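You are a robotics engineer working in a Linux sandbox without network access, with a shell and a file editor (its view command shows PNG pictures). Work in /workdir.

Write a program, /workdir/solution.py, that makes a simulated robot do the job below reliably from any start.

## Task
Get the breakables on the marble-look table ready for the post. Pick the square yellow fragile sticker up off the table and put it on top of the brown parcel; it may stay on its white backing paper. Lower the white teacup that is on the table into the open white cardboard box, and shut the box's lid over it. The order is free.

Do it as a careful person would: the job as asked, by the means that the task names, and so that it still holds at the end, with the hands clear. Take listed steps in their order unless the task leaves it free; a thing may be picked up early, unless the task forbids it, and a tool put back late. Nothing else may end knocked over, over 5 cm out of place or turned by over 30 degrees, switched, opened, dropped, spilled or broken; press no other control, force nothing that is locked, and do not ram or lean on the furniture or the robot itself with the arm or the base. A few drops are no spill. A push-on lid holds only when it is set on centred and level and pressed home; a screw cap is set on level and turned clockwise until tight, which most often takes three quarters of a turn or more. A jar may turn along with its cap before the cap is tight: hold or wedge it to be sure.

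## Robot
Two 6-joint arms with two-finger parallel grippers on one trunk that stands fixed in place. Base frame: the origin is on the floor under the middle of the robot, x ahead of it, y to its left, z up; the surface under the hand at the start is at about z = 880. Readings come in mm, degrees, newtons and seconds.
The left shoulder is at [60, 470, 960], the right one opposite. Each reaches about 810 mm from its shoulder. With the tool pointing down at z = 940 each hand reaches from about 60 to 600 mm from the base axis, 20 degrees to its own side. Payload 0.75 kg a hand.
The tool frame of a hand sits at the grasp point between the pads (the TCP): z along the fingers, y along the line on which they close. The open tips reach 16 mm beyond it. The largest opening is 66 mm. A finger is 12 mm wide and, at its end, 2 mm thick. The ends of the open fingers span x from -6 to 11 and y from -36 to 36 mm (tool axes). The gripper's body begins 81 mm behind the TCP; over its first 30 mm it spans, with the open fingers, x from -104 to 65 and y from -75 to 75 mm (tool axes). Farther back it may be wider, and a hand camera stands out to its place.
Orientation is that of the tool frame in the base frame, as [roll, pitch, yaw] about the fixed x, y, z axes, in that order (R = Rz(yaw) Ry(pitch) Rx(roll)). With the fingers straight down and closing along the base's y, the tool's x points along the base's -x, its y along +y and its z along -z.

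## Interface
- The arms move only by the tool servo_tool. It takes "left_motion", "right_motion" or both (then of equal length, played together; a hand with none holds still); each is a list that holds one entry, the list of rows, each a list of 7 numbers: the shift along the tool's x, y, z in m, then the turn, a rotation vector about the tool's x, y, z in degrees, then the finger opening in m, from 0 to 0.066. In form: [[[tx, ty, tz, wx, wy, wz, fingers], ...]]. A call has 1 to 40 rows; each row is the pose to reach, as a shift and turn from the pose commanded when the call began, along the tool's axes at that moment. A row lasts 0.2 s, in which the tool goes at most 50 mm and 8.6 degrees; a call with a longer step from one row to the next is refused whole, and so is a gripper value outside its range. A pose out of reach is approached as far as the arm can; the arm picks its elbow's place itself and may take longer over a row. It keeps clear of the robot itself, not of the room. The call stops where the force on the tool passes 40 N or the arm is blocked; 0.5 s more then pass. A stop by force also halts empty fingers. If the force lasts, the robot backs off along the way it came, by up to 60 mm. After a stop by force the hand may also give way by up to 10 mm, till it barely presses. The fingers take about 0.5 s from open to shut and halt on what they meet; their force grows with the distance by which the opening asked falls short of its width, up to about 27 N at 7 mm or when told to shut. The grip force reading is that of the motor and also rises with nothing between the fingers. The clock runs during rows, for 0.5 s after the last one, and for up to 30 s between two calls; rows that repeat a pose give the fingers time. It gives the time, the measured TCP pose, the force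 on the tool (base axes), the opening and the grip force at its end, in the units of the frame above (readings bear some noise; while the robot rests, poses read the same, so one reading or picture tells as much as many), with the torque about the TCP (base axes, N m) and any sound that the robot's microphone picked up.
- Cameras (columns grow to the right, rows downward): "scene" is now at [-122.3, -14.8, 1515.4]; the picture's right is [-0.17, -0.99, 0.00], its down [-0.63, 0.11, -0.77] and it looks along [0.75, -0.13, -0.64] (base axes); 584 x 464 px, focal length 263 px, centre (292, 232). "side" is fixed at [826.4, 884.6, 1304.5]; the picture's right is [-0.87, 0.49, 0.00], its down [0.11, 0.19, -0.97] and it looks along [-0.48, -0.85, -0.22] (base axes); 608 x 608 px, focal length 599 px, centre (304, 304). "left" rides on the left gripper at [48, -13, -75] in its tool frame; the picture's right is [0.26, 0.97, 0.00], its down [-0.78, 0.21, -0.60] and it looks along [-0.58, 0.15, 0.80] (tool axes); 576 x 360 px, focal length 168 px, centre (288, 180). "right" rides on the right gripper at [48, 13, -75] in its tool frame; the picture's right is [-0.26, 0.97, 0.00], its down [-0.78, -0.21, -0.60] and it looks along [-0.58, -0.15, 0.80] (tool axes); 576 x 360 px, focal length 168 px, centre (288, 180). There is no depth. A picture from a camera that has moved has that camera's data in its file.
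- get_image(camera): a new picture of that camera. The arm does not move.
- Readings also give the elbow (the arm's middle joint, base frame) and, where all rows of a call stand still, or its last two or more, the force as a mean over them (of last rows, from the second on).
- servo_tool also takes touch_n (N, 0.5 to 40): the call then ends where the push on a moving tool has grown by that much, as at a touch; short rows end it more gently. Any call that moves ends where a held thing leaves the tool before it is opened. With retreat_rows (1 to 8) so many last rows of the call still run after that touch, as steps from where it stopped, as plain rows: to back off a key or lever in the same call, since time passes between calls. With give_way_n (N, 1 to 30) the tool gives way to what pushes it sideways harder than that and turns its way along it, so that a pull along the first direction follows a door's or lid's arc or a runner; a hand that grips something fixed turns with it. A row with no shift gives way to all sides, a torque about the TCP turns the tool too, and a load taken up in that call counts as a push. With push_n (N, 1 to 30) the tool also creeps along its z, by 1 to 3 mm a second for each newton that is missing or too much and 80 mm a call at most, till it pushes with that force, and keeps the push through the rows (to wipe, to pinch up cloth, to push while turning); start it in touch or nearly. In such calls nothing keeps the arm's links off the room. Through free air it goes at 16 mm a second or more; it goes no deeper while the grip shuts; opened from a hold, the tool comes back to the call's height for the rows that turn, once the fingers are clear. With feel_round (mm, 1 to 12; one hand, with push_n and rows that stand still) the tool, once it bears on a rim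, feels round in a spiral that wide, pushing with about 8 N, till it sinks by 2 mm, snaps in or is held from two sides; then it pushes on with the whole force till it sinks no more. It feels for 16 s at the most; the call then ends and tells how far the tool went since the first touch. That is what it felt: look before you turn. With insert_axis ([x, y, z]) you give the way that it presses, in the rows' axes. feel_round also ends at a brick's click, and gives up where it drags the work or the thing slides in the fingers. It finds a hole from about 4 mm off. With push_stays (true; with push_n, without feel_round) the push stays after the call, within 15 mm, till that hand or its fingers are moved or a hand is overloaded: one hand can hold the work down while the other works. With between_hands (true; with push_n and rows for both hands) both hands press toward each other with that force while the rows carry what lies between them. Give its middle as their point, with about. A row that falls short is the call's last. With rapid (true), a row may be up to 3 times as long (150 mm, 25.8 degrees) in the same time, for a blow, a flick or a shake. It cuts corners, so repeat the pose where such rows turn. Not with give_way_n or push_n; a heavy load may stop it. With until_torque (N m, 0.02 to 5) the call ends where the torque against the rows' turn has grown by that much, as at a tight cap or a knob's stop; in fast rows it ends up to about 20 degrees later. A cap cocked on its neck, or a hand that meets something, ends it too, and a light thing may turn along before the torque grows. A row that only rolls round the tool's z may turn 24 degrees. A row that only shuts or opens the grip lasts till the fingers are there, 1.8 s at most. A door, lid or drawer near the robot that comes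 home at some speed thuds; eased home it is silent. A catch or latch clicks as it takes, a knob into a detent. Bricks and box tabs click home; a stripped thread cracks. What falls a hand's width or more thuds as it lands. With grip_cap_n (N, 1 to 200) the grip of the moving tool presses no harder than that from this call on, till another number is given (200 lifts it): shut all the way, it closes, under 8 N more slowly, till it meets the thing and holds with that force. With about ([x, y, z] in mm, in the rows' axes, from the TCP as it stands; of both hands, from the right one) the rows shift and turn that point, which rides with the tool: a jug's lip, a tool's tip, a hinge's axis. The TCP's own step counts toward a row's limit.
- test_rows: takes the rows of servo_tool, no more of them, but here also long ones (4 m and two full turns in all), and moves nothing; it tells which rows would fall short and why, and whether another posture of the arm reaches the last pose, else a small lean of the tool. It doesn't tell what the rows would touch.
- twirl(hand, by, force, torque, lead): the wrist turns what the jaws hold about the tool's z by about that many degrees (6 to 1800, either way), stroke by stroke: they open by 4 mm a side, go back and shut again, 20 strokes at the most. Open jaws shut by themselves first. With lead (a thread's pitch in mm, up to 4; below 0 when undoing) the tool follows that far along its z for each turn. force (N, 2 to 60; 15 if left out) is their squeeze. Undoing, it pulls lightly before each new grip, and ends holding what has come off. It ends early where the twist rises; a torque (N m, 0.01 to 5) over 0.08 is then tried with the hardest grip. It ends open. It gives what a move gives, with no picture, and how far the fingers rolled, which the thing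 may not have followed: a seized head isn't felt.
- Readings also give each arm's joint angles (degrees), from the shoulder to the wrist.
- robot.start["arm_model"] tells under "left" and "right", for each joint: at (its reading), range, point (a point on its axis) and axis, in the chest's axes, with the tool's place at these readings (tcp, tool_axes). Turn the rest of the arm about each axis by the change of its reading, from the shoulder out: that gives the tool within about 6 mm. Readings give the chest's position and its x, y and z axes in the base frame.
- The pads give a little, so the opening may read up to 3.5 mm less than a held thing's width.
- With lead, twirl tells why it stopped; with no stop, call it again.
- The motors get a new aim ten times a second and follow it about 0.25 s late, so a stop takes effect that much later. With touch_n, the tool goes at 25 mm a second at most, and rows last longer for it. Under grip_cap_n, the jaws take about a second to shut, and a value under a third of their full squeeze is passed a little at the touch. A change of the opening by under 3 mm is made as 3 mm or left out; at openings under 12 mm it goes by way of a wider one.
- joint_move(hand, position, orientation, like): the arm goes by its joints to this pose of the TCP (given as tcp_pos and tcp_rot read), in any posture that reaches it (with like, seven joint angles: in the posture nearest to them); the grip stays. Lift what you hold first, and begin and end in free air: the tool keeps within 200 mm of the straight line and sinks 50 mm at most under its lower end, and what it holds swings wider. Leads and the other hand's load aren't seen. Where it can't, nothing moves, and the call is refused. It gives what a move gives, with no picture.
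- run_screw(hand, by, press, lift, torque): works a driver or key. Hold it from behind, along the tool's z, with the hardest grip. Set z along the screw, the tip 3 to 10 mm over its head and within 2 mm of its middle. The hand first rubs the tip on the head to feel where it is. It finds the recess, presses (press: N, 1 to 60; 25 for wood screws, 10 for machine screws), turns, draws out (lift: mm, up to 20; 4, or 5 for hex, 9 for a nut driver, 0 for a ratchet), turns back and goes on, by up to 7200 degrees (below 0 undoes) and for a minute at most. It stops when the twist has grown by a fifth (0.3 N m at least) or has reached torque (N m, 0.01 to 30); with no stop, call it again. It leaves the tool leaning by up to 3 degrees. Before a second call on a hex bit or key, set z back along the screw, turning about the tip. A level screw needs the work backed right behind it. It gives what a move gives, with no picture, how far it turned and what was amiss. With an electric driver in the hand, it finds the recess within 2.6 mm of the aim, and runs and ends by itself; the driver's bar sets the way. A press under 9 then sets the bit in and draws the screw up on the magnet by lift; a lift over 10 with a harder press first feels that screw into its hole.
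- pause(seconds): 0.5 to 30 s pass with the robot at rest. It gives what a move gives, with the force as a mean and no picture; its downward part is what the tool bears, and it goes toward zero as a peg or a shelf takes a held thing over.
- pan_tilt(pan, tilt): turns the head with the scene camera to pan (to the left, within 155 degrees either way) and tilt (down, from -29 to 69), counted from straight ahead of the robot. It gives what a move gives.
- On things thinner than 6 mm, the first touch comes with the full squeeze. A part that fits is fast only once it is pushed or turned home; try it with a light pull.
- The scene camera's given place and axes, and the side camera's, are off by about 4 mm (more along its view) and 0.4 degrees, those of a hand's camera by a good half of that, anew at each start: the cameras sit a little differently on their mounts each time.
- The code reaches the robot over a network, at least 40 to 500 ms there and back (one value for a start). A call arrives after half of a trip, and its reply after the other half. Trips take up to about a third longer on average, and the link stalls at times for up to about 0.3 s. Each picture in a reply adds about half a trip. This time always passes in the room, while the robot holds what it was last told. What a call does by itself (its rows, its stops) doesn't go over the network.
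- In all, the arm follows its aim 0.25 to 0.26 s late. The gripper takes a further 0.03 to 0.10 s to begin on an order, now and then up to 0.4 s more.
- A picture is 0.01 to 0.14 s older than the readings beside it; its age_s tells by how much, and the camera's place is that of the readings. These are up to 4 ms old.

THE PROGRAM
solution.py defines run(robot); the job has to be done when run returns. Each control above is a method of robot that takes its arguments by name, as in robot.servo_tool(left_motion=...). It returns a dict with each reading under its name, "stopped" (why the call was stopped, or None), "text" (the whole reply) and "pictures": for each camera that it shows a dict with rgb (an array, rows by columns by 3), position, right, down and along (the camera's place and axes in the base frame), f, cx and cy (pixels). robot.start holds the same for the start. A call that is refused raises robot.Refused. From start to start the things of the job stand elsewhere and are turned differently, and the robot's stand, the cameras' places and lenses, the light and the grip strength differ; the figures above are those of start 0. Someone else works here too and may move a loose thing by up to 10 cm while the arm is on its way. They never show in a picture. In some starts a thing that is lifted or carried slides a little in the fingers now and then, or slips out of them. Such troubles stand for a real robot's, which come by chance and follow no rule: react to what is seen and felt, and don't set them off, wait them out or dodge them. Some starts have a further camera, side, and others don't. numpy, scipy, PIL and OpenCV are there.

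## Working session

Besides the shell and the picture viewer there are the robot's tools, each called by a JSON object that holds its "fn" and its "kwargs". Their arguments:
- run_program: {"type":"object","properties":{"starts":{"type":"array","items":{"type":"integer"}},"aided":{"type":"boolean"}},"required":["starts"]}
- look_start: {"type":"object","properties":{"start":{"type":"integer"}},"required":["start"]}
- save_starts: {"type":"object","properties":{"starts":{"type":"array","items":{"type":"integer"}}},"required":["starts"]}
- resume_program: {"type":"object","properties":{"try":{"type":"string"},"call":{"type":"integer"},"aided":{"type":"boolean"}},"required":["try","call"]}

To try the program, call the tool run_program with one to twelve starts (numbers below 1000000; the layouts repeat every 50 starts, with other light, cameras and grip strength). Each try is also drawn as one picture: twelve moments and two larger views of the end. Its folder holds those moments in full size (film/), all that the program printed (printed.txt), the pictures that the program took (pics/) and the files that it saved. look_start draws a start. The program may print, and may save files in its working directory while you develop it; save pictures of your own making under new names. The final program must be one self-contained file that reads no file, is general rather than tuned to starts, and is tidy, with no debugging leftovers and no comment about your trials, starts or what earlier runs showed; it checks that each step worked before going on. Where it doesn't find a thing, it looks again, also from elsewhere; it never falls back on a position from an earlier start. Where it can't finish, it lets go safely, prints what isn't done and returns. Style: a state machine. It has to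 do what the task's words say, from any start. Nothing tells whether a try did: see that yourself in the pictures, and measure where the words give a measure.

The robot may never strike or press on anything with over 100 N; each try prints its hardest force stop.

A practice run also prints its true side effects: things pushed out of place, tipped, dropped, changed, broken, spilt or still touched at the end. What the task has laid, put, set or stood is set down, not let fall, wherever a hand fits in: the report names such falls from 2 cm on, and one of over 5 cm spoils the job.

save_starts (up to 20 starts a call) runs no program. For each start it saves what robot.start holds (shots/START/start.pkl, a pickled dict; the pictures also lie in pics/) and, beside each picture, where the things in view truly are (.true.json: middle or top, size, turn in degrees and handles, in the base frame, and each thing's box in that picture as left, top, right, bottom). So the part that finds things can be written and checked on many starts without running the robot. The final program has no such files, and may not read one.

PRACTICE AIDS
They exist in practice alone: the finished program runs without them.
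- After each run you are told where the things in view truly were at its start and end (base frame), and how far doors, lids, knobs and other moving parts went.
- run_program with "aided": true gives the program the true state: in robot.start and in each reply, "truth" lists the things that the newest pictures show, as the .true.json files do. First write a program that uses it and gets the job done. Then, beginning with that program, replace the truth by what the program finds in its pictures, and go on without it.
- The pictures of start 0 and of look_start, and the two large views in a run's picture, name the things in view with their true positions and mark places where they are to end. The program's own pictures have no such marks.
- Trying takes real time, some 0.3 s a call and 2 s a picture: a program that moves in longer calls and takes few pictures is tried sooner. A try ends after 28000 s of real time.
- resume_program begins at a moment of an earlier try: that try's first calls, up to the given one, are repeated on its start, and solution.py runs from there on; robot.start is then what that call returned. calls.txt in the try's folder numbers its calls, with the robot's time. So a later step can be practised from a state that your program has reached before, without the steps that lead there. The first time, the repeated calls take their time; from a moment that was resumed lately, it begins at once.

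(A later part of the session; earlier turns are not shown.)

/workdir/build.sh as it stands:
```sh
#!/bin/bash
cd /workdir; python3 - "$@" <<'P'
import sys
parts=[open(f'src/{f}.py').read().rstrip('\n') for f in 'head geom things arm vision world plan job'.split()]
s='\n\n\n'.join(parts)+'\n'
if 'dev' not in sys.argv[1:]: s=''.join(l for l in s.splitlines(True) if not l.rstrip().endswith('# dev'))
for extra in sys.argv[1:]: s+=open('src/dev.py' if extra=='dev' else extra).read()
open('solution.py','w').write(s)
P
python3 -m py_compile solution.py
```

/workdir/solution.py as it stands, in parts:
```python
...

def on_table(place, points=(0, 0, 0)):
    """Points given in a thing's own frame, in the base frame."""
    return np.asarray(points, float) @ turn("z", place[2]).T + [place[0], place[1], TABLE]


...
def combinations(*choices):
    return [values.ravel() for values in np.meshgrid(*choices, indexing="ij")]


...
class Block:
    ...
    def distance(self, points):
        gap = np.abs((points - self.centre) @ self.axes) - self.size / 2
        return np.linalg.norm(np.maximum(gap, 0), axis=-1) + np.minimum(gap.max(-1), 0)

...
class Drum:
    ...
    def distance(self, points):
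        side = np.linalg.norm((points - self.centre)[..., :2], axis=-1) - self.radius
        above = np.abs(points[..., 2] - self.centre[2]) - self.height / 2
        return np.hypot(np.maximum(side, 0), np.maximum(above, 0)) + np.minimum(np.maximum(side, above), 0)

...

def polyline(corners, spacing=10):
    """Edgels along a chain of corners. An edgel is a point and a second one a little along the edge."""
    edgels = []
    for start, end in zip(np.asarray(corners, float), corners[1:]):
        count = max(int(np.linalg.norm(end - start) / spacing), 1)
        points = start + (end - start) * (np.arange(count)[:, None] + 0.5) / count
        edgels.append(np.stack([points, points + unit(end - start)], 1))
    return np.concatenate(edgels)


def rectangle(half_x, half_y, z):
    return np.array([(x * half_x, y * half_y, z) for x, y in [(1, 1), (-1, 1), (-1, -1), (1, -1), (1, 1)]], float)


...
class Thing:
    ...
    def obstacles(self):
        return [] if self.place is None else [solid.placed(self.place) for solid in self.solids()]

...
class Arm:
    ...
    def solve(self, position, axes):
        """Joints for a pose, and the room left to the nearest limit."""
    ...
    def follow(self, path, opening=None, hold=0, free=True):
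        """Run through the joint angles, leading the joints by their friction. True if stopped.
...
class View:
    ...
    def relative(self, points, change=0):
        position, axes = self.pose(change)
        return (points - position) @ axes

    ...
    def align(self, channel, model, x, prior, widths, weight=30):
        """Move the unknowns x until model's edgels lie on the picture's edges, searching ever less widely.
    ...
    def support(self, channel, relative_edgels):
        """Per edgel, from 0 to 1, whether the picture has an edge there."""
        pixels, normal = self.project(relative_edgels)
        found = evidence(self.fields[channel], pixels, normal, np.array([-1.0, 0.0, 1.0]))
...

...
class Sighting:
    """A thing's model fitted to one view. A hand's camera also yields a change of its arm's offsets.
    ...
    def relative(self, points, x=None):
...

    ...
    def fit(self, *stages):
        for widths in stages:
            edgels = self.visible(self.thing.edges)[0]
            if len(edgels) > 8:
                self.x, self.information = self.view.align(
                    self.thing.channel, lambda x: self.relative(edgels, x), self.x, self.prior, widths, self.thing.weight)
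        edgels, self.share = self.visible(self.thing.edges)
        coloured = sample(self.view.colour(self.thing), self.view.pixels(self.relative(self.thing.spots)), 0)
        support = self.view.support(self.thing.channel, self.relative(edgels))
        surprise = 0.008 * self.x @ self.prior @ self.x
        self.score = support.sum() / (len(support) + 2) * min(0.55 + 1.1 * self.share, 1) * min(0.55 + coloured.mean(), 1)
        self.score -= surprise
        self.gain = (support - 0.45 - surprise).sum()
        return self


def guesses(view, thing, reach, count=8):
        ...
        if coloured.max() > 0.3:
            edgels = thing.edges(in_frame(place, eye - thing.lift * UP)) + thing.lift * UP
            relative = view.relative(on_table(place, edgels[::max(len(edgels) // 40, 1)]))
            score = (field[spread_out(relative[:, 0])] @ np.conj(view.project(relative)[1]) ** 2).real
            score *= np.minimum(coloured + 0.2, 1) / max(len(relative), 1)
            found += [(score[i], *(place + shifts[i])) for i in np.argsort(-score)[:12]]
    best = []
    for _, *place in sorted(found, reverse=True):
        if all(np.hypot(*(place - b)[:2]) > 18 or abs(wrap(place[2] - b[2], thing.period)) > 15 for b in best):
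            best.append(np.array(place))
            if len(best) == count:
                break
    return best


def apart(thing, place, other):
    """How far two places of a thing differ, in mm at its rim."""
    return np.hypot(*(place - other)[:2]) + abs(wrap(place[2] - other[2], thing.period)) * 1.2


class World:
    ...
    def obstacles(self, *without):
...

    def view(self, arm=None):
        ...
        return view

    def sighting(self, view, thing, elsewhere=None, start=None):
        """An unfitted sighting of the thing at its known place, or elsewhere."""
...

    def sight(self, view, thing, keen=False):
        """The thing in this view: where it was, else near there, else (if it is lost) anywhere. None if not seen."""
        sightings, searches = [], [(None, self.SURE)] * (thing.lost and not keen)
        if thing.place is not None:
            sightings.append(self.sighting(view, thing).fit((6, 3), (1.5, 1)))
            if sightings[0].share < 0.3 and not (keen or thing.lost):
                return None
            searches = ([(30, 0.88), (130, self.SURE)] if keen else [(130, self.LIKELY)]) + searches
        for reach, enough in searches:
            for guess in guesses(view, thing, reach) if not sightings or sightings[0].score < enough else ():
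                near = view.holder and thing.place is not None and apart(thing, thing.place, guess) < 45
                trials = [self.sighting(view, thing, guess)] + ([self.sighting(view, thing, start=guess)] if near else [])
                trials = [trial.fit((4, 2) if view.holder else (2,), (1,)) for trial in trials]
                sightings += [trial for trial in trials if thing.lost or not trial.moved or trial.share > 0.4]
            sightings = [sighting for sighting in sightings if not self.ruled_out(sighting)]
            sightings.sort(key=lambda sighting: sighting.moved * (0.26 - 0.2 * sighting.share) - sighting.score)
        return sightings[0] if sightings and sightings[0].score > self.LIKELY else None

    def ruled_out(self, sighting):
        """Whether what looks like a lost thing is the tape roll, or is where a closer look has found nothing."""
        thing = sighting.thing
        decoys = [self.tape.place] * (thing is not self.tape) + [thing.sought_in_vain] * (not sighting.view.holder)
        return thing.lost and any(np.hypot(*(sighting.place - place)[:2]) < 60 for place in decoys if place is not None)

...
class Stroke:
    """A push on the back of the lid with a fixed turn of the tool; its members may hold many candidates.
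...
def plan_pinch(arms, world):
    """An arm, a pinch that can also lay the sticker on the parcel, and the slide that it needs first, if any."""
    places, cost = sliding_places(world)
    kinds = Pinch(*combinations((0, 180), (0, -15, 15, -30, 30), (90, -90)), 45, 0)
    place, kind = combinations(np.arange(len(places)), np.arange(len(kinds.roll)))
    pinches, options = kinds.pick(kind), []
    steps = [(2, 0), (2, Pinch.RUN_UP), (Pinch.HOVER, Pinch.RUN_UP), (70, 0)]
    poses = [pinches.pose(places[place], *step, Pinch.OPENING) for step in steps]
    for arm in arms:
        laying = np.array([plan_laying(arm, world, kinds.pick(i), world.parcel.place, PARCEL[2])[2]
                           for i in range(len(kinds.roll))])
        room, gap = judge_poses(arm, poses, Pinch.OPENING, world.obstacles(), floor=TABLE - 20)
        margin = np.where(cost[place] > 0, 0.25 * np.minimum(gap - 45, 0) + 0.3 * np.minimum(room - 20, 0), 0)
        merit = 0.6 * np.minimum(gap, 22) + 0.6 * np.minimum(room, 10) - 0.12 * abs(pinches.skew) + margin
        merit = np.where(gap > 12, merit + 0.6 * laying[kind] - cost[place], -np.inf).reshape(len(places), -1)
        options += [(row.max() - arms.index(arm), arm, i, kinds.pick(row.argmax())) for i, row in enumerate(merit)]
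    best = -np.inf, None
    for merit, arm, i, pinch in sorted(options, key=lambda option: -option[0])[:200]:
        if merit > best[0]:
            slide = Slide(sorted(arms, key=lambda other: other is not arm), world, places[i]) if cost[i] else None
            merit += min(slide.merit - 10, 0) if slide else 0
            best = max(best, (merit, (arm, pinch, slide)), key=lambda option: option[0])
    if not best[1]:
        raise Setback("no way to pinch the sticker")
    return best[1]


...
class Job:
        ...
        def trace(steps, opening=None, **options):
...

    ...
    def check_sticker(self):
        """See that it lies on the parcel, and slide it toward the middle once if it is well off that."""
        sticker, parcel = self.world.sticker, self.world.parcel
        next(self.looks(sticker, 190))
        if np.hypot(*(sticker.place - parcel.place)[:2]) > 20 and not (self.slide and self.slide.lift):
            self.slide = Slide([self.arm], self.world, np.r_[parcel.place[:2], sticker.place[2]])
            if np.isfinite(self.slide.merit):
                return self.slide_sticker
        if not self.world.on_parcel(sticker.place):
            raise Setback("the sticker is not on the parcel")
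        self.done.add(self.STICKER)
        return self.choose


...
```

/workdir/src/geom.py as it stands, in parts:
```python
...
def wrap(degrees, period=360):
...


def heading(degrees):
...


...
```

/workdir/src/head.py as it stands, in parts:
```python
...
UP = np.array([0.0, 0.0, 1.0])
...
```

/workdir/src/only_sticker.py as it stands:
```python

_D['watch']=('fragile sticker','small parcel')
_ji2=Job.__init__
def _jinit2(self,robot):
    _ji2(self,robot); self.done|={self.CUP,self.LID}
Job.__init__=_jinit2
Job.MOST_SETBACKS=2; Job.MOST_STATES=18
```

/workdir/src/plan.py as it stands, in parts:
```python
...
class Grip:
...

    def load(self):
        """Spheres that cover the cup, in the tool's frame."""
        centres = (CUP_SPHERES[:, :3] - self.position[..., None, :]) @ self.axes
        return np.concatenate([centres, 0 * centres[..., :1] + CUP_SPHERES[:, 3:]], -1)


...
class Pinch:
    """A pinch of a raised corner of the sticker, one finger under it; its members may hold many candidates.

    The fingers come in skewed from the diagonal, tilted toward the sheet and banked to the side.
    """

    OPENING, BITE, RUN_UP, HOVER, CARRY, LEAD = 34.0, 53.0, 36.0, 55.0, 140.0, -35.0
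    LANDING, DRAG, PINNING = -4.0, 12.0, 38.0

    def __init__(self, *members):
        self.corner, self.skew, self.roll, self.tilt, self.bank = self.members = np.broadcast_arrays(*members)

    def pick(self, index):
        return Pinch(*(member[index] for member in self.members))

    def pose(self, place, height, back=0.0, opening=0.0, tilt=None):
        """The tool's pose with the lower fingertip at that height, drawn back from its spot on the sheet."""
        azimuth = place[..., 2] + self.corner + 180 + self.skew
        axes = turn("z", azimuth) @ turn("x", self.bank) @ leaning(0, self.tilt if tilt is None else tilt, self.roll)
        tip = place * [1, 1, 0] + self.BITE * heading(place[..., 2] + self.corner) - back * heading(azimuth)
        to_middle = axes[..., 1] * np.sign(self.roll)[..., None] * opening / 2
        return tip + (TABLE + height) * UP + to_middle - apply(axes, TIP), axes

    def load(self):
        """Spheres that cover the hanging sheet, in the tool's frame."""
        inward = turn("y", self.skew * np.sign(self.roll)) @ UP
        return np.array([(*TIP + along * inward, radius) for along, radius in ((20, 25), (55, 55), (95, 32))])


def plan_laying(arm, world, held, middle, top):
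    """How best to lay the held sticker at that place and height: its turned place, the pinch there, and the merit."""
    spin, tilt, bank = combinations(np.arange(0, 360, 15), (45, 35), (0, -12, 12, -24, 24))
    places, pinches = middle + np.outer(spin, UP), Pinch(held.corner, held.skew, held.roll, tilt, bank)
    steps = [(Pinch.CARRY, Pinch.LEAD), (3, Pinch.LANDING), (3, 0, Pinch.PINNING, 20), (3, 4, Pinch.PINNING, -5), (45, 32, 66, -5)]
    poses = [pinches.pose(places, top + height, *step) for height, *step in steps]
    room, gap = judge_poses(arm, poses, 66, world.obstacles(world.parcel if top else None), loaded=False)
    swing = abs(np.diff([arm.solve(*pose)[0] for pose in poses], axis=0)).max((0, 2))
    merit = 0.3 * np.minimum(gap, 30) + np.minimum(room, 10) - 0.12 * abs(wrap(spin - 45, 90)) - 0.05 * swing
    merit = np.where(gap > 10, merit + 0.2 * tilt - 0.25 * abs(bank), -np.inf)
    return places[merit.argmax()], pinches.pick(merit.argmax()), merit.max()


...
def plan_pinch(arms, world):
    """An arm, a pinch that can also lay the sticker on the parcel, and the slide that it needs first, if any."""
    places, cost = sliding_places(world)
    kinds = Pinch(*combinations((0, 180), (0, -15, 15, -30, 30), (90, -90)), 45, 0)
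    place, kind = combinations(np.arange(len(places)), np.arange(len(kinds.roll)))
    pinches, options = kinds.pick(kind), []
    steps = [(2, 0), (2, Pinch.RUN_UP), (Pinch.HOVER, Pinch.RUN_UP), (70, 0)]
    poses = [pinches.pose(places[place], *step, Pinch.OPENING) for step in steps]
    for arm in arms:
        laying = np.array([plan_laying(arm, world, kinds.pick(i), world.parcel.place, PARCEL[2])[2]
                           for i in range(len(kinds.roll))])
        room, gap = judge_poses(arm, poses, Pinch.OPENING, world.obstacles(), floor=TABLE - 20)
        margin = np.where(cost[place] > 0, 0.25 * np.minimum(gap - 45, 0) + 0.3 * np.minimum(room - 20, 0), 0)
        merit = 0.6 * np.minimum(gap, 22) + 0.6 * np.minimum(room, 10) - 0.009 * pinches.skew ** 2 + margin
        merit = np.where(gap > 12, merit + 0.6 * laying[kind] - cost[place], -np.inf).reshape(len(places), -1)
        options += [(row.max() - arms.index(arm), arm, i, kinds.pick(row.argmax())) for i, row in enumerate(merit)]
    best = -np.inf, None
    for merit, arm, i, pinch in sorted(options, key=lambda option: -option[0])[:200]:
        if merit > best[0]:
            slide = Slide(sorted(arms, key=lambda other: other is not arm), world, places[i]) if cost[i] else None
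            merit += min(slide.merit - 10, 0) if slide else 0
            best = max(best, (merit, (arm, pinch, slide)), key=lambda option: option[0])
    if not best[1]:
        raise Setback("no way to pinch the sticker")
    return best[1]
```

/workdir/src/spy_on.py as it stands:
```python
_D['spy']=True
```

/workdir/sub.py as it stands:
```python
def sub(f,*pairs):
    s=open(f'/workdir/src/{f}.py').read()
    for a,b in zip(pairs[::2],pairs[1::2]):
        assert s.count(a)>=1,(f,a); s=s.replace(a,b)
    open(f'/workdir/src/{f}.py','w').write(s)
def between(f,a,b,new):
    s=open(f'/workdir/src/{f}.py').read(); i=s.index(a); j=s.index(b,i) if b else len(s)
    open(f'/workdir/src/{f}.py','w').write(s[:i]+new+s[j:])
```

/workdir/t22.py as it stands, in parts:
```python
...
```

```bash
cd /workdir && python3 - <<'P'
from sub import *
sub('plan','- 0.009 * pinches.skew ** 2 + margin','- 0.12 * abs(pinches.skew) + margin')
sub('plan','LANDING, DRAG, PINNING = -4.0, 12.0, 38.0','LANDING, DRAG, PINNING, SWING, TWIST = -4.0, 12.0, 38.0, 0.32, 0.67')
sub('plan','''    def load(self):
        """Spheres that cover the hanging sheet''','''    def aim(self, place):
        """Where to lay the sheet for it to end at the place: it swings aside with skew and bank, and twists with the bank."""
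        place = place - self.TWIST * self.bank[..., None] * UP
        return place + self.SWING * (self.skew + self.bank)[..., None] * heading(place[..., 2] + self.corner + 90)

    def load(self):
        """Spheres that cover the hanging sheet''')
sub('plan','''    places, pinches = middle + np.outer(spin, UP), Pinch(held.corner, held.skew, held.roll, tilt, bank)
''','''    pinches = Pinch(held.corner, held.skew, held.roll, tilt, bank)
    places = pinches.aim(middle + np.outer(spin, UP))
''')
sub('plan','- 0.12 * abs(wrap(spin - 45, 90))','- 0.2 * abs(wrap(spin - 45, 90))')
P
./build.sh; OMP_NUM_THREADS=1 python3 t22.py > b.txt 2>&1; cut -c1-120 b.txt | awk '{print}' | grep -v 'bank 0' ; grep -c SLIDE b.txt; ./build.sh dev src/only_sticker.py src/spy_on.py
```

```text
6 left corner 117 skew 0 roll -90 lay 17 tilt 45 bank 24 SLIDE [ 25.  50. -20.] left tilt 36 m 10 3s
16 left corner 137 skew -30 roll -90 lay 20 tilt 45 bank 12 2s
20 left corner 137 skew 15 roll 90 lay 12 tilt 45 bank -24 2s
22 left corner 137 skew -30 roll -90 lay 19 tilt 45 bank 12 1s
31 left corner 137 skew -30 roll -90 lay 21 tilt 45 bank 12 2s
35 left corner 137 skew -30 roll -90 lay 20 tilt 45 bank 24 2s
37 left corner 137 skew 15 roll -90 lay 20 tilt 45 bank 24 2s
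19
```

{"fn": "run_program", "kwargs": {"starts": [312,322,417,431,108,135,335,16,22,137,320,35], "aided": true}}

```text
start 312: the program ran to its end; ended at 77 s after 55 calls; force stops 0; side effects: none; picture: runs/037_start312/film.png
truly, at the start (base frame, mm): fragile sticker middle [500.0, 120.0, 883.0], its own corners [[548.0, 171.0, 884.0], [450.0, 166.0, 895.0], [452.0, 69.0, 884.0], [551.0, 73.0, 893.0]], 100% lying open; small parcel middle [392.0, 313.0, 927.0], turned -110.0 degrees; teacup middle [273.0, -261.0, 911.0], turned 75.0 degrees; white mailer box lid middle [443.0, -88.0, 1033.0], turned to 105.0 degrees (shut 0.0, open 115.0)
truly, at the end (base frame, mm): fragile sticker middle [391.0, 317.0, 977.0], its own corners [[373.0, 385.0, 979.0], [327.0, 301.0, 991.0], [408.0, 249.0, 978.0], [457.0, 335.0, 987.0]], 100% lying open; small parcel middle [393.0, 314.0, 927.0], turned -110.0 degrees; teacup middle [273.0, -261.0, 911.0], turned 75.0 degrees; white mailer box lid middle [443.0, -88.0, 1033.0], turned to 105.0 degrees (shut 0.0, open 115.0); white backing paper middle [391.0, 317.0, 977.0], its own corners [[372.0, 388.0, 980.0], [325.0, 301.0, 993.0], [409.0, 246.0, 979.0], [460.0, 336.0, 988.0]], 100% lying open
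truly, parts that move: white mailer box lid turns from 0 (shut) to 115 (open) degrees: 105 at the start, 105 to 105 on the way, 105 at the end
all done

start 322: the program ran to its end; ended at 74 s after 51 calls; force stops 0; side effects: none; picture: runs/037_start322/film.png
truly, at the start (base frame, mm): fragile sticker middle [500.0, 20.0, 883.0], its own corners [[548.0, 71.0, 884.0], [450.0, 66.0, 895.0], [452.0, -31.0, 884.0], [551.0, -27.0, 893.0]], 100% lying open; small parcel middle [348.0, -39.0, 927.0], turned -11.0 degrees; teacup middle [255.0, -298.0, 911.0], turned 62.0 degrees; white mailer box top [555.0, -244.0, 882.0], turned 1.0 degrees; white mailer box lid middle [554.0, -161.0, 1033.0], turned to 105.0 degrees (shut 0.0, open 115.0); mailer box middle [555.0, -244.0, 917.0], turned 1.0 degrees
truly, at the end (base frame, mm): fragile sticker middle [348.0, -43.0, 977.0], its own corners [[405.0, -1.0, 980.0], [307.0, 9.0, 989.0], [292.0, -85.0, 979.0], [390.0, -98.0, 987.0]], 100% lying open; small parcel middle [349.0, -40.0, 927.0], turned -11.0 degrees; teacup middle [255.0, -298.0, 911.0], turned 62.0 degrees; white mailer box lid middle [554.0, -161.0, 1033.0], turned to 105.0 degrees (shut 0.0, open 115.0)
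truly, parts that move: white mailer box lid turns from 0 (shut) to 115 (open) degrees: 105 at the start, 105 to 105 on the way, 105 at the end
all done

start 417: the program ran to its end; ended at 81 s after 53 calls; force stops 0; side effects: none; picture: runs/037_start417/film.png
truly, at the start (base frame, mm): fragile sticker middle [550.0, 70.0, 883.0], its own corners [[598.0, 121.0, 884.0], [500.0, 116.0, 895.0], [502.0, 18.0, 884.0], [601.0, 23.0, 893.0]], 100% lying open; small parcel middle [329.0, 28.0, 927.0], turned -144.0 degrees; teacup middle [350.0, -337.0, 911.0], turned 152.0 degrees; white mailer box top [594.0, -332.0, 882.0], turned -11.0 degrees; white mailer box lid middle [609.0, -251.0, 1033.0], turned to 105.0 degrees (shut 0.0, open 115.0); mailer box middle [594.0, -332.0, 917.0], turned -11.0 degrees
truly, at the end (base frame, mm): fragile sticker middle [323.0, 19.0, 977.0], its own corners [[393.0, 13.0, 979.0], [327.0, 86.0, 989.0], [253.0, 25.0, 980.0], [318.0, -50.0, 989.0]], 100% lying open; small parcel middle [329.0, 30.0, 927.0], turned -144.0 degrees; teacup middle [350.0, -337.0, 911.0], turned 152.0 degrees; white mailer box top [594.0, -332.0, 882.0], turned -11.0 degrees; white mailer box lid middle [609.0, -251.0, 1033.0], turned to 105.0 degrees (shut 0.0, open 115.0)
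truly, parts that move: white mailer box lid turns from 0 (shut) to 115 (open) degrees: 105 at the start, 105 to 105 on the way, 105 at the end
all done

start 431: the program ran to its end; ended at 86 s after 51 calls; force stops 0; side effects: none; picture: runs/037_start431/film.png
truly, at the start (base frame, mm): fragile sticker middle [500.0, -30.0, 883.0], its own corners [[548.0, 21.0, 884.0], [450.0, 16.0, 895.0], [452.0, -81.0, 884.0], [551.0, -77.0, 893.0]], 100% lying open; small parcel middle [298.0, -55.0, 927.0], turned 80.0 degrees; teacup middle [331.0, -485.0, 911.0], turned -94.0 degrees; white mailer box top [533.0, -455.0, 882.0], turned 12.0 degrees; white mailer box lid middle [515.0, -374.0, 1033.0], turned to 105.0 degrees (shut 0.0, open 115.0); mailer box middle [533.0, -455.0, 917.0], turned 12.0 degrees
truly, at the end (base frame, mm): fragile sticker middle [307.0, -62.0, 977.0], its own corners [[369.0, -29.0, 982.0], [274.0, -5.0, 990.0], [245.0, -95.0, 979.0], [340.0, -122.0, 985.0]], 100% lying open; small parcel middle [298.0, -55.0, 927.0], turned 80.0 degrees; teacup middle [331.0, -485.0, 911.0], turned -94.0 degrees; white mailer box top [533.0, -455.0, 882.0], turned 12.0 degrees; white mailer box lid middle [515.0, -374.0, 1033.0], turned to 105.0 degrees (shut 0.0, open 115.0); mailer box middle [533.0, -455.0, 917.0], turned 12.0 degrees
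truly, parts that move: white mailer box lid turns from 0 (shut) to 115 (open) degrees: 105 at the start, 105 to 105 on the way, 105 at the end
all done

start 108: the program ran to its end; ended at 88 s after 52 calls; force stops 0; side effects: none; picture: runs/037_start108/film.png
truly, at the start (base frame, mm): fragile sticker middle [500.0, 20.0, 883.0], its own corners [[548.0, 71.0, 884.0], [450.0, 66.0, 895.0], [452.0, -31.0, 884.0], [551.0, -27.0, 893.0]], 100% lying open; small parcel middle [295.0, 150.0, 927.0], turned 180.0 degrees; teacup middle [363.0, -330.0, 911.0], turned -162.0 degrees; white mailer box top [547.0, -227.0, 882.0], turned 135.0 degrees; white mailer box lid middle [488.0, -286.0, 1033.0], turned to 105.0 degrees (shut 0.0, open 115.0); mailer box middle [547.0, -227.0, 917.0], turned 135.0 degrees; white backing paper middle [500.0, 20.0, 883.0], its own corners [[550.0, 73.0, 885.0], [448.0, 68.0, 895.0], [450.0, -33.0, 885.0], [553.0, -29.0, 894.0]], 100% lying open
truly, at the end (base frame, mm): fragile sticker middle [302.0, 150.0, 977.0], its own corners [[353.0, 198.0, 980.0], [255.0, 196.0, 989.0], [251.0, 101.0, 979.0], [350.0, 100.0, 986.0]], 100% lying open; small parcel middle [295.0, 150.0, 927.0], turned 179.0 degrees; teacup middle [363.0, -330.0, 911.0], turned -162.0 degrees; white mailer box top [547.0, -227.0, 882.0], turned 135.0 degrees; white mailer box lid middle [488.0, -286.0, 1033.0], turned to 105.0 degrees (shut 0.0, open 115.0); white backing paper middle [302.0, 150.0, 977.0], its own corners [[355.0, 200.0, 981.0], [253.0, 197.0, 991.0], [249.0, 99.0, 979.0], [352.0, 98.0, 987.0]], 100% lying open
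truly, parts that move: white mailer box lid turns from 0 (shut) to 115 (open) degrees: 105 at the start, 105 to 105 on the way, 105 at the end
all done

start 135: the program ran to its end; ended at 83 s after 53 calls; force stops 0; side effects: none; picture: runs/037_start135/film.png
truly, at the start (base frame, mm): fragile sticker middle [500.0, 20.0, 883.0], its own corners [[548.0, 71.0, 884.0], [450.0, 66.0, 895.0], [452.0, -31.0, 884.0], [551.0, -27.0, 893.0]], 100% lying open; small parcel middle [292.0, -76.0, 927.0], turned 150.0 degrees; teacup middle [370.0, -437.0, 911.0], turned -138.0 degrees; white mailer box top [551.0, -264.0, 882.0], turned -21.0 degrees; white mailer box lid middle [581.0, -187.0, 1033.0], turned to 105.0 degrees (shut 0.0, open 115.0); mailer box middle [551.0, -264.0, 917.0], turned -21.0 degrees
truly, at the end (base frame, mm): fragile sticker middle [289.0, -80.0, 977.0], its own corners [[359.0, -75.0, 983.0], [281.0, -15.0, 991.0], [219.0, -85.0, 979.0], [295.0, -149.0, 984.0]], 100% lying open; small parcel middle [293.0, -77.0, 927.0], turned 149.0 degrees; teacup middle [370.0, -437.0, 911.0], turned -138.0 degrees; white mailer box lid middle [581.0, -187.0, 1033.0], turned to 105.0 degrees (shut 0.0, open 115.0); white backing paper middle [289.0, -80.0, 977.0], its own corners [[362.0, -75.0, 984.0], [280.0, -13.0, 993.0], [217.0, -85.0, 980.0], [296.0, -152.0, 985.0]], 100% lying open
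truly, parts that move: white mailer box lid turns from 0 (shut) to 115 (open) degrees: 105 at the start, 105 to 105 on the way, 105 at the end
all done

start 335: the program ran to its end; ended at 87 s after 53 calls; force stops 0; side effects: none; picture: runs/037_start335/film.png
truly, at the start (base frame, mm): fragile sticker middle [500.0, 20.0, 883.0], its own corners [[548.0, 71.0, 884.0], [450.0, 66.0, 895.0], [452.0, -31.0, 884.0], [551.0, -27.0, 893.0]], 100% lying open; small parcel middle [292.0, -76.0, 927.0], turned 150.0 degrees; teacup middle [370.0, -437.0, 911.0], turned -138.0 degrees; white mailer box top [551.0, -264.0, 882.0], turned -21.0 degrees; white mailer box lid middle [581.0, -187.0, 1033.0], turned to 105.0 degrees (shut 0.0, open 115.0); mailer box middle [551.0, -264.0, 917.0], turned -21.0 degrees
truly, at the end (base frame, mm): fragile sticker middle [283.0, -86.0, 977.0], its own corners [[352.0, -74.0, 982.0], [269.0, -22.0, 990.0], [214.0, -98.0, 979.0], [296.0, -154.0, 985.0]], 100% lying open; small parcel middle [292.0, -76.0, 927.0], turned 149.0 degrees; teacup middle [370.0, -437.0, 911.0], turned -138.0 degrees; white mailer box lid middle [581.0, -187.0, 1033.0], turned to 105.0 degrees (shut 0.0, open 115.0); white backing paper middle [283.0, -86.0, 977.0], its own corners [[355.0, -73.0, 983.0], [268.0, -20.0, 992.0], [212.0, -99.0, 979.0], [297.0, -157.0, 986.0]], 100% lying open
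truly, parts that move: white mailer box lid turns from 0 (shut) to 115 (open) degrees: 105 at the start, 105 to 105 on the way, 105 at the end
all done

start 16: the program ran to its end; ended at 93 s after 53 calls; force stops 0; side effects: none; picture: runs/037_start16/film.png
truly, at the start (base frame, mm): fragile sticker middle [500.0, -30.0, 883.0], its own corners [[548.0, 21.0, 884.0], [450.0, 16.0, 895.0], [452.0, -81.0, 884.0], [551.0, -77.0, 893.0]], 100% lying open; small parcel middle [294.0, -62.0, 927.0], turned 121.0 degrees; teacup middle [402.0, -527.0, 911.0], turned -82.0 degrees; white mailer box top [499.0, -266.0, 882.0], turned -10.0 degrees; white mailer box lid middle [513.0, -184.0, 1033.0], turned to 105.0 degrees (shut 0.0, open 115.0); mailer box middle [499.0, -266.0, 917.0], turned -10.0 degrees
truly, at the end (base frame, mm): fragile sticker middle [291.0, -62.0, 977.0], its own corners [[358.0, -81.0, 980.0], [308.0, 4.0, 989.0], [223.0, -42.0, 979.0], [272.0, -128.0, 986.0]], 100% lying open; small parcel middle [294.0, -64.0, 927.0], turned 121.0 degrees; teacup middle [402.0, -527.0, 911.0], turned -82.0 degrees; white mailer box top [499.0, -266.0, 882.0], turned -10.0 degrees; white mailer box lid middle [513.0, -184.0, 1033.0], turned to 105.0 degrees (shut 0.0, open 115.0); mailer box middle [499.0, -266.0, 917.0], turned -10.0 degrees
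truly, parts that move: white mailer box lid turns from 0 (shut) to 115 (open) degrees: 105 at the start, 105 to 105 on the way, 105 at the end
all done

start 22: the program ran to its end; ended at 98 s after 53 calls; force stops 0; side effects: none; picture: runs/037_start22/film.png
truly, at the start (base frame, mm): fragile sticker middle [500.0, 20.0, 883.0], its own corners [[548.0, 71.0, 884.0], [450.0, 66.0, 895.0], [452.0, -31.0, 884.0], [551.0, -27.0, 893.0]], 100% lying open; small parcel middle [348.0, -39.0, 927.0], turned -11.0 degrees; teacup middle [255.0, -298.0, 911.0], turned 62.0 degrees; white mailer box top [555.0, -244.0, 882.0], turned 1.0 degrees; white mailer box lid middle [554.0, -161.0, 1033.0], turned to 105.0 degrees (shut 0.0, open 115.0); mailer box middle [555.0, -244.0, 917.0], turned 1.0 degrees
truly, at the end (base frame, mm): fragile sticker middle [352.0, -41.0, 977.0], its own corners [[415.0, -10.0, 983.0], [320.0, 14.0, 992.0], [289.0, -73.0, 979.0], [384.0, -103.0, 984.0]], 100% lying open; small parcel middle [348.0, -39.0, 927.0], turned -11.0 degrees; teacup middle [255.0, -298.0, 911.0], turned 62.0 degrees; white mailer box lid middle [554.0, -161.0, 1033.0], turned to 105.0 degrees (shut 0.0, open 115.0)
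truly, parts that move: white mailer box lid turns from 0 (shut) to 115 (open) degrees: 105 at the start, 105 to 105 on the way, 105 at the end
all done

start 137: the program ran to its end; ended at 103 s after 51 calls; force stops 0; side effects: none; picture: runs/037_start137/film.png
truly, at the start (base frame, mm): fragile sticker middle [500.0, -30.0, 883.0], its own corners [[548.0, 21.0, 884.0], [450.0, 16.0, 895.0], [452.0, -81.0, 884.0], [551.0, -77.0, 893.0]], 100% lying open; small parcel middle [289.0, -94.0, 927.0], turned 10.0 degrees; teacup middle [281.0, -375.0, 911.0], turned 167.0 degrees; white mailer box top [508.0, -251.0, 882.0], turned -112.0 degrees; white mailer box lid middle [585.0, -282.0, 1033.0], turned to 105.0 degrees (shut 0.0, open 115.0); mailer box middle [508.0, -251.0, 917.0], turned -112.0 degrees
truly, at the end (base frame, mm): fragile sticker middle [291.0, -92.0, 977.0], its own corners [[349.0, -132.0, 982.0], [327.0, -37.0, 993.0], [233.0, -52.0, 979.0], [253.0, -149.0, 985.0]], 100% lying open; small parcel middle [289.0, -95.0, 927.0], turned 10.0 degrees; teacup middle [281.0, -375.0, 911.0], turned 167.0 degrees; white mailer box lid middle [585.0, -282.0, 1033.0], turned to 105.0 degrees (shut 0.0, open 115.0); mailer box middle [508.0, -251.0, 917.0], turned -112.0 degrees; white backing paper middle [291.0, -92.0, 977.0], its own corners [[351.0, -133.0, 982.0], [327.0, -35.0, 995.0], [231.0, -51.0, 979.0], [251.0, -152.0, 986.0]], 100% lying open
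truly, parts that move: white mailer box lid turns from 0 (shut) to 115 (open) degrees: 105 at the start, 105 to 105 on the way, 105 at the end
all done

start 320: the program ran to its end; ended at 89 s after 54 calls; force stops 0; side effects: none; picture: runs/037_start320/film.png
truly, at the start (base frame, mm): fragile sticker middle [550.0, 70.0, 883.0], its own corners [[598.0, 121.0, 884.0], [500.0, 116.0, 895.0], [502.0, 18.0, 884.0], [601.0, 23.0, 893.0]], 100% lying open; small parcel middle [404.0, -76.0, 927.0], turned 108.0 degrees; teacup middle [364.0, -289.0, 911.0], turned 34.0 degrees; white mailer box top [558.0, -368.0, 882.0], turned -145.0 degrees; white mailer box lid middle [605.0, -436.0, 1033.0], turned to 105.0 degrees (shut 0.0, open 115.0); mailer box middle [558.0, -368.0, 917.0], turned -145.0 degrees
truly, at the end (base frame, mm): fragile sticker middle [402.0, -78.0, 982.0], its own corners [[411.0, -9.0, 974.0], [337.0, -67.0, 994.0], [394.0, -147.0, 994.0], [471.0, -85.0, 993.0]], 100% lying open; small parcel middle [403.0, -77.0, 927.0], turned 108.0 degrees; teacup middle [364.0, -289.0, 911.0], turned 34.0 degrees; white mailer box top [558.0, -368.0, 882.0], turned -145.0 degrees; white mailer box lid middle [605.0, -436.0, 1033.0], turned to 105.0 degrees (shut 0.0, open 115.0); mailer box middle [558.0, -368.0, 917.0], turned -145.0 degrees
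truly, parts that move: white mailer box lid turns from 0 (shut) to 115 (open) degrees: 105 at the start, 105 to 105 on the way, 105 at the end
all done

start 35: the program ran to its end; ended at 84 s after 53 calls; force stops 0; side effects: none; picture: runs/037_start35/film.png
truly, at the start (base frame, mm): fragile sticker middle [500.0, 20.0, 883.0], its own corners [[548.0, 71.0, 884.0], [450.0, 66.0, 895.0], [452.0, -31.0, 884.0], [551.0, -27.0, 893.0]], 100% lying open; small parcel middle [292.0, -76.0, 927.0], turned 150.0 degrees; teacup middle [370.0, -437.0, 911.0], turned -138.0 degrees; white mailer box top [551.0, -264.0, 882.0], turned -21.0 degrees; white mailer box lid middle [581.0, -187.0, 1033.0], turned to 105.0 degrees (shut 0.0, open 115.0); mailer box middle [551.0, -264.0, 917.0], turned -21.0 degrees
truly, at the end (base frame, mm): fragile sticker middle [289.0, -78.0, 977.0], its own corners [[358.0, -65.0, 985.0], [272.0, -17.0, 993.0], [221.0, -92.0, 980.0], [304.0, -146.0, 984.0]], 100% lying open; small parcel middle [292.0, -77.0, 927.0], turned 150.0 degrees; teacup middle [370.0, -437.0, 911.0], turned -138.0 degrees; white mailer box lid middle [581.0, -187.0, 1033.0], turned to 105.0 degrees (shut 0.0, open 115.0)
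truly, parts that move: white mailer box lid turns from 0 (shut) to 115 (open) degrees: 105 at the start, 105 to 105 on the way, 105 at the end
all done
```

```bash
cd /workdir; rm -rf src_bak9; cp -r src src_bak9; ./build.sh; awk 'length>120 {print FILENAME":"FNR": "length}' solution.py | wc -l; awk 'length>120 {print FNR": "$0}' solution.py; python3 -m pyflakes solution.py 2>&1 | head; wc solution.py
```

```text
20
154:     return np.concatenate([polyline(rectangle(x - top_inset, y - top_inset, z)), polyline(rectangle(x, y, 0))] + uprights)
247:                        for c, s, _ in heading(np.arange(0, 360, 15)) for inset, y in ((0, 3.1), (2.2, 5.3)) for side in (1, -1)])
541:             stopped = self.follow([self.solve(*pose_at(asked - share * step))[0] for share in (0.33, 0.67, 1)], free=None)
733:         return self.view.relative(on_table(self.guess + x[:3], points + self.thing.lift * UP), x[3:] if len(x) > 3 else 0)
750:                     self.thing.channel, lambda x: self.relative(edgels, x), self.x, self.prior, widths, self.thing.weight)
755:         self.score = support.sum() / (len(support) + 2) * min(0.55 + 1.1 * self.share, 1) * min(0.55 + coloured.mean(), 1)
867:         return Sighting(view, thing, self.obstacles(thing), doubt, thing.place if elsewhere is None else elsewhere, start)
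880:                 trials = [self.sighting(view, thing, guess)] + ([self.sighting(view, thing, start=guess)] if near else [])
942:             if thing not in (target, self.held) and not thing.lost and np.hypot(*(thing.place - target.place)[:2]) < 330:
1015:     lean, tilt, roll, stretch, aside = combinations(np.arange(-60, 61, 30), np.arange(0, 61, 15), np.arange(-180, 180, 30),
1025:         merit -= 0.4 * np.maximum(90 - spin, 0) + 0.2 * np.maximum(90 - np.linalg.norm(position - other_position, axis=1), 0)
1042:                         for radius, z, size in ((43, 52, 14), (39, 26, 16))] + [(0, 0, 22, 22), (58, 0, 44, 11), (55, 0, 28, 10)])
1094:             cup_gap = np.min([(solid.distance(centres) - load[..., 3]).min(1) for solid in self.box.obstacles()], axis=0)
1161:     stages = pushing[-1:] + pushing[:-1] + [(angle, back) for angle in (start, end) for back in (0, 28, Stroke.BACK_OFF)]
1195:         azimuth, tilt, roll, spot = combinations(np.arange(0, 360, fine), np.arange(10, 71, 12), np.arange(0, 360, fine),
1235:         """Where to lay the sheet for it to end at the place: it swings aside with skew and bank, and twists with the bank."""
1250:     steps = [(Pinch.CARRY, Pinch.LEAD), (3, Pinch.LANDING), (3, 0, Pinch.PINNING, 20), (3, 4, Pinch.PINNING, -5), (45, 32, 66, -5)]
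1353:         return chore not in self.done and self.setbacks[chore] < self.MOST_SETBACKS and self.states[chore] < self.MOST_STATES
1432:         for self.chore, state in ((self.CUP, self.find_box), (self.LID, self.check_lid), (self.STICKER, self.find_parcel)):
1667:         trace([(height, landing + (Pinch.LEAD - landing) * min(height / 100, 1) ** 2) for height in np.arange(Pinch.CARRY, 10, -8)])
python3.13: No module named pyflakes
 1693 10057 84522 solution.py
```

```bash
cd /workdir && python3 - <<'P'
from sub import *
sub('things','''    return np.concatenate([polyline(rectangle(x - top_inset, y - top_inset, z)), polyline(rectangle(x, y, 0))] + uprights)''',
'''    rims = [polyline(rectangle(x - top_inset, y - top_inset, z)), polyline(rectangle(x, y, 0))]
    return np.concatenate(rims + uprights)''')
sub('things','''                       for c, s, _ in heading(np.arange(0, 360, 15)) for inset, y in ((0, 3.1), (2.2, 5.3)) for side in (1, -1)])''',
'''                       for c, s, _ in heading(np.arange(0, 360, 15))
                       for inset, y in ((0, 3.1), (2.2, 5.3)) for side in (1, -1)])''')
sub('arm','''            stopped = self.follow([self.solve(*pose_at(asked - share * step))[0] for share in (0.33, 0.67, 1)], free=None)
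''','''            path = [self.solve(*pose_at(asked - share * step))[0] for share in (0.33, 0.67, 1)]
            stopped = self.follow(path, free=None)
''')
sub('world','''        return self.view.relative(on_table(self.guess + x[:3], points + self.thing.lift * UP), x[3:] if len(x) > 3 else 0)''',
'''        points = on_table(self.guess + x[:3], points + self.thing.lift * UP)
        return self.view.relative(points, x[3:] if len(x) > 3 else 0)''')
sub('world','''                self.x, self.information = self.view.align(
                    self.thing.channel, lambda x: self.relative(edgels, x), self.x, self.prior, widths, self.thing.weight)''',
'''                self.x, self.information = self.view.align(self.thing.channel, lambda x: self.relative(edgels, x),
                                                           self.x, self.prior, widths, self.thing.weight)''')
sub('world','''        self.score = support.sum() / (len(support) + 2) * min(0.55 + 1.1 * self.share, 1) * min(0.55 + coloured.mean(), 1)
        self.score -= surprise
''','''        credit = min(0.55 + 1.1 * self.share, 1) * min(0.55 + coloured.mean(), 1)
        self.score = credit * support.sum() / (len(support) + 2) - surprise
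''')
sub('world','''        return Sighting(view, thing, self.obstacles(thing), doubt, thing.place if elsewhere is None else elsewhere, start)''',
'''        guess = thing.place if elsewhere is None else elsewhere
        return Sighting(view, thing, self.obstacles(thing), doubt, guess, start)''')
sub('world','''                near = view.holder and thing.place is not None and apart(thing, thing.place, guess) < 45
                trials = [self.sighting(view, thing, guess)] + ([self.sighting(view, thing, start=guess)] if near else [])
''','''                trials = [self.sighting(view, thing, guess)]
                if view.holder and thing.place is not None and apart(thing, thing.place, guess) < 45:
                    trials.append(self.sighting(view, thing, start=guess))
''')
sub('world','''            if thing not in (target, self.held) and not thing.lost and np.hypot(*(thing.place - target.place)[:2]) < 330:
''','''            if thing not in (target, self.held) and not thing.lost and spacing(thing.place, target.place) < 330:
''')
sub('world','''    return np.hypot(*(place - other)[:2]) + abs(wrap(place[2] - other[2], thing.period)) * 1.2''','''    return spacing(place, other) + abs(wrap(place[2] - other[2], thing.period)) * 1.2''')
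sub('world','''if all(np.hypot(*(place - b)[:2]) > 18 or''','''if all(spacing(place, b) > 18 or''')
sub('world','''any(np.hypot(*(sighting.place - place)[:2]) < 60 for''','''any(spacing(sighting.place, place) < 60 for''')
sub('job','''np.hypot(*(sticker.place - parcel.place)[:2]) > 20''','''spacing(sticker.place, parcel.place) > 20''')
sub('geom','''def on_table(place''','''def spacing(place, other):
    """The distance between two places, seen from above."""
    return np.hypot(place[0] - other[0], place[1] - other[1])


def on_table(place''')
sub('things','''def polyline(corners, spacing=10):''','''def polyline(corners, pitch=10):''')
sub('things','''np.linalg.norm(end - start) / spacing)''','''np.linalg.norm(end - start) / pitch)''')
sub('plan','''    lean, tilt, roll, stretch, aside = combinations(np.arange(-60, 61, 30), np.arange(0, 61, 15), np.arange(-180, 180, 30),
                                                    (1, 1.25, 1.6), (-0.6, 0.6) if world.held else (0,))''',
'''    lean, tilt, roll, stretch, aside = combinations(range(-60, 61, 30), range(0, 61, 15), range(-180, 180, 30),
                                                    (1, 1.25, 1.6), (-0.6, 0.6) if world.held else (0,))''')
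sub('plan','''        merit -= 0.4 * np.maximum(90 - spin, 0) + 0.2 * np.maximum(90 - np.linalg.norm(position - other_position, axis=1), 0)''',
'''        shift = np.linalg.norm(position - other_position, axis=1)
        merit -= 0.4 * np.maximum(90 - spin, 0) + 0.2 * np.maximum(90 - shift, 0)''')
sub('plan','''((43, 52, 14), (39, 26, 16))] + [(0, 0, 22, 22),''','''((43, 52, 14), (39, 26, 16))]
                       + [(0, 0, 22, 22),''')
sub('plan','''            cup_gap = np.min([(solid.distance(centres) - load[..., 3]).min(1) for solid in self.box.obstacles()], axis=0)''',
'''            cup_gap = np.min([solid.distance(centres) - load[..., 3] for solid in self.box.obstacles()], axis=(0, 2))''')
sub('plan','''    stages = pushing[-1:] + pushing[:-1] + [(angle, back) for angle in (start, end) for back in (0, 28, Stroke.BACK_OFF)]''',
'''    stages = pushing[-1:] + pushing[:-1] + list(itertools.product((start, end), (0, 28, Stroke.BACK_OFF)))''')
sub('plan','''combinations(np.arange(0, 360, fine), np.arange(10, 71, 12), np.arange(0, 360, fine),
                                                 np.arange(len(spots)))''','''combinations(range(0, 360, fine), range(10, 71, 12), range(0, 360, fine),
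                                                 range(len(spots)))''')
sub('plan','''"""Where to lay the sheet for it to end at the place: it swings aside with skew and bank, and twists with the bank."""''',
'''"""Where to lay the sheet so that it ends at the place: skew and bank swing it aside, and bank twists it."""''')
sub('plan','''(3, 0, Pinch.PINNING, 20), (3, 4, Pinch.PINNING, -5), (45, 32, 66, -5)]''','''(3, 0, Pinch.PINNING, 20), (3, 4, Pinch.PINNING, -5),
             (45, 32, 66, -5)]''')
sub('job','''        return chore not in self.done and self.setbacks[chore] < self.MOST_SETBACKS and self.states[chore] < self.MOST_STATES''',
'''        hopeless = self.setbacks[chore] >= self.MOST_SETBACKS or self.states[chore] >= self.MOST_STATES
        return chore not in self.done and not hopeless''')
sub('job','''        for self.chore, state in ((self.CUP, self.find_box), (self.LID, self.check_lid), (self.STICKER, self.find_parcel)):
''','''        first_states = {self.CUP: self.find_box, self.LID: self.check_lid, self.STICKER: self.find_parcel}
        for self.chore, state in first_states.items():
''')
sub('job','''        trace([(height, landing + (Pinch.LEAD - landing) * min(height / 100, 1) ** 2) for height in np.arange(Pinch.CARRY, 10, -8)])''',
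'''        trace([(height, landing + (Pinch.LEAD - landing) * min(height / 100, 1) ** 2)
               for height in np.arange(Pinch.CARRY, 10, -8)])''')
P
./build.sh; awk 'length>120 {print FNR": "$0}' solution.py; grep -n 'spacing' solution.py | head -20; OMP_NUM_THREADS=1 timeout 500 python3 sim.py -6 0 2>&1 | cut -c1-160 | head -20
```

```text
76:def spacing(place, other):
805:        if all(spacing(place, b) > 18 or abs(wrap(place[2] - b[2], thing.period)) > 15 for b in best):
814:    return spacing(place, other) + abs(wrap(place[2] - other[2], thing.period)) * 1.2
902:        return thing.lost and any(spacing(sighting.place, place) < 60 for place in decoys if place is not None)
953:            if thing not in (target, self.held) and not thing.lost and spacing(thing.place, target.place) < 330:
1699:        if spacing(sticker.place, parcel.place) > 20 and not (self.slide and self.slide.lift):
finished 6
```

```bash
cd /workdir && ./build.sh dev
```

```text
(no output)
```

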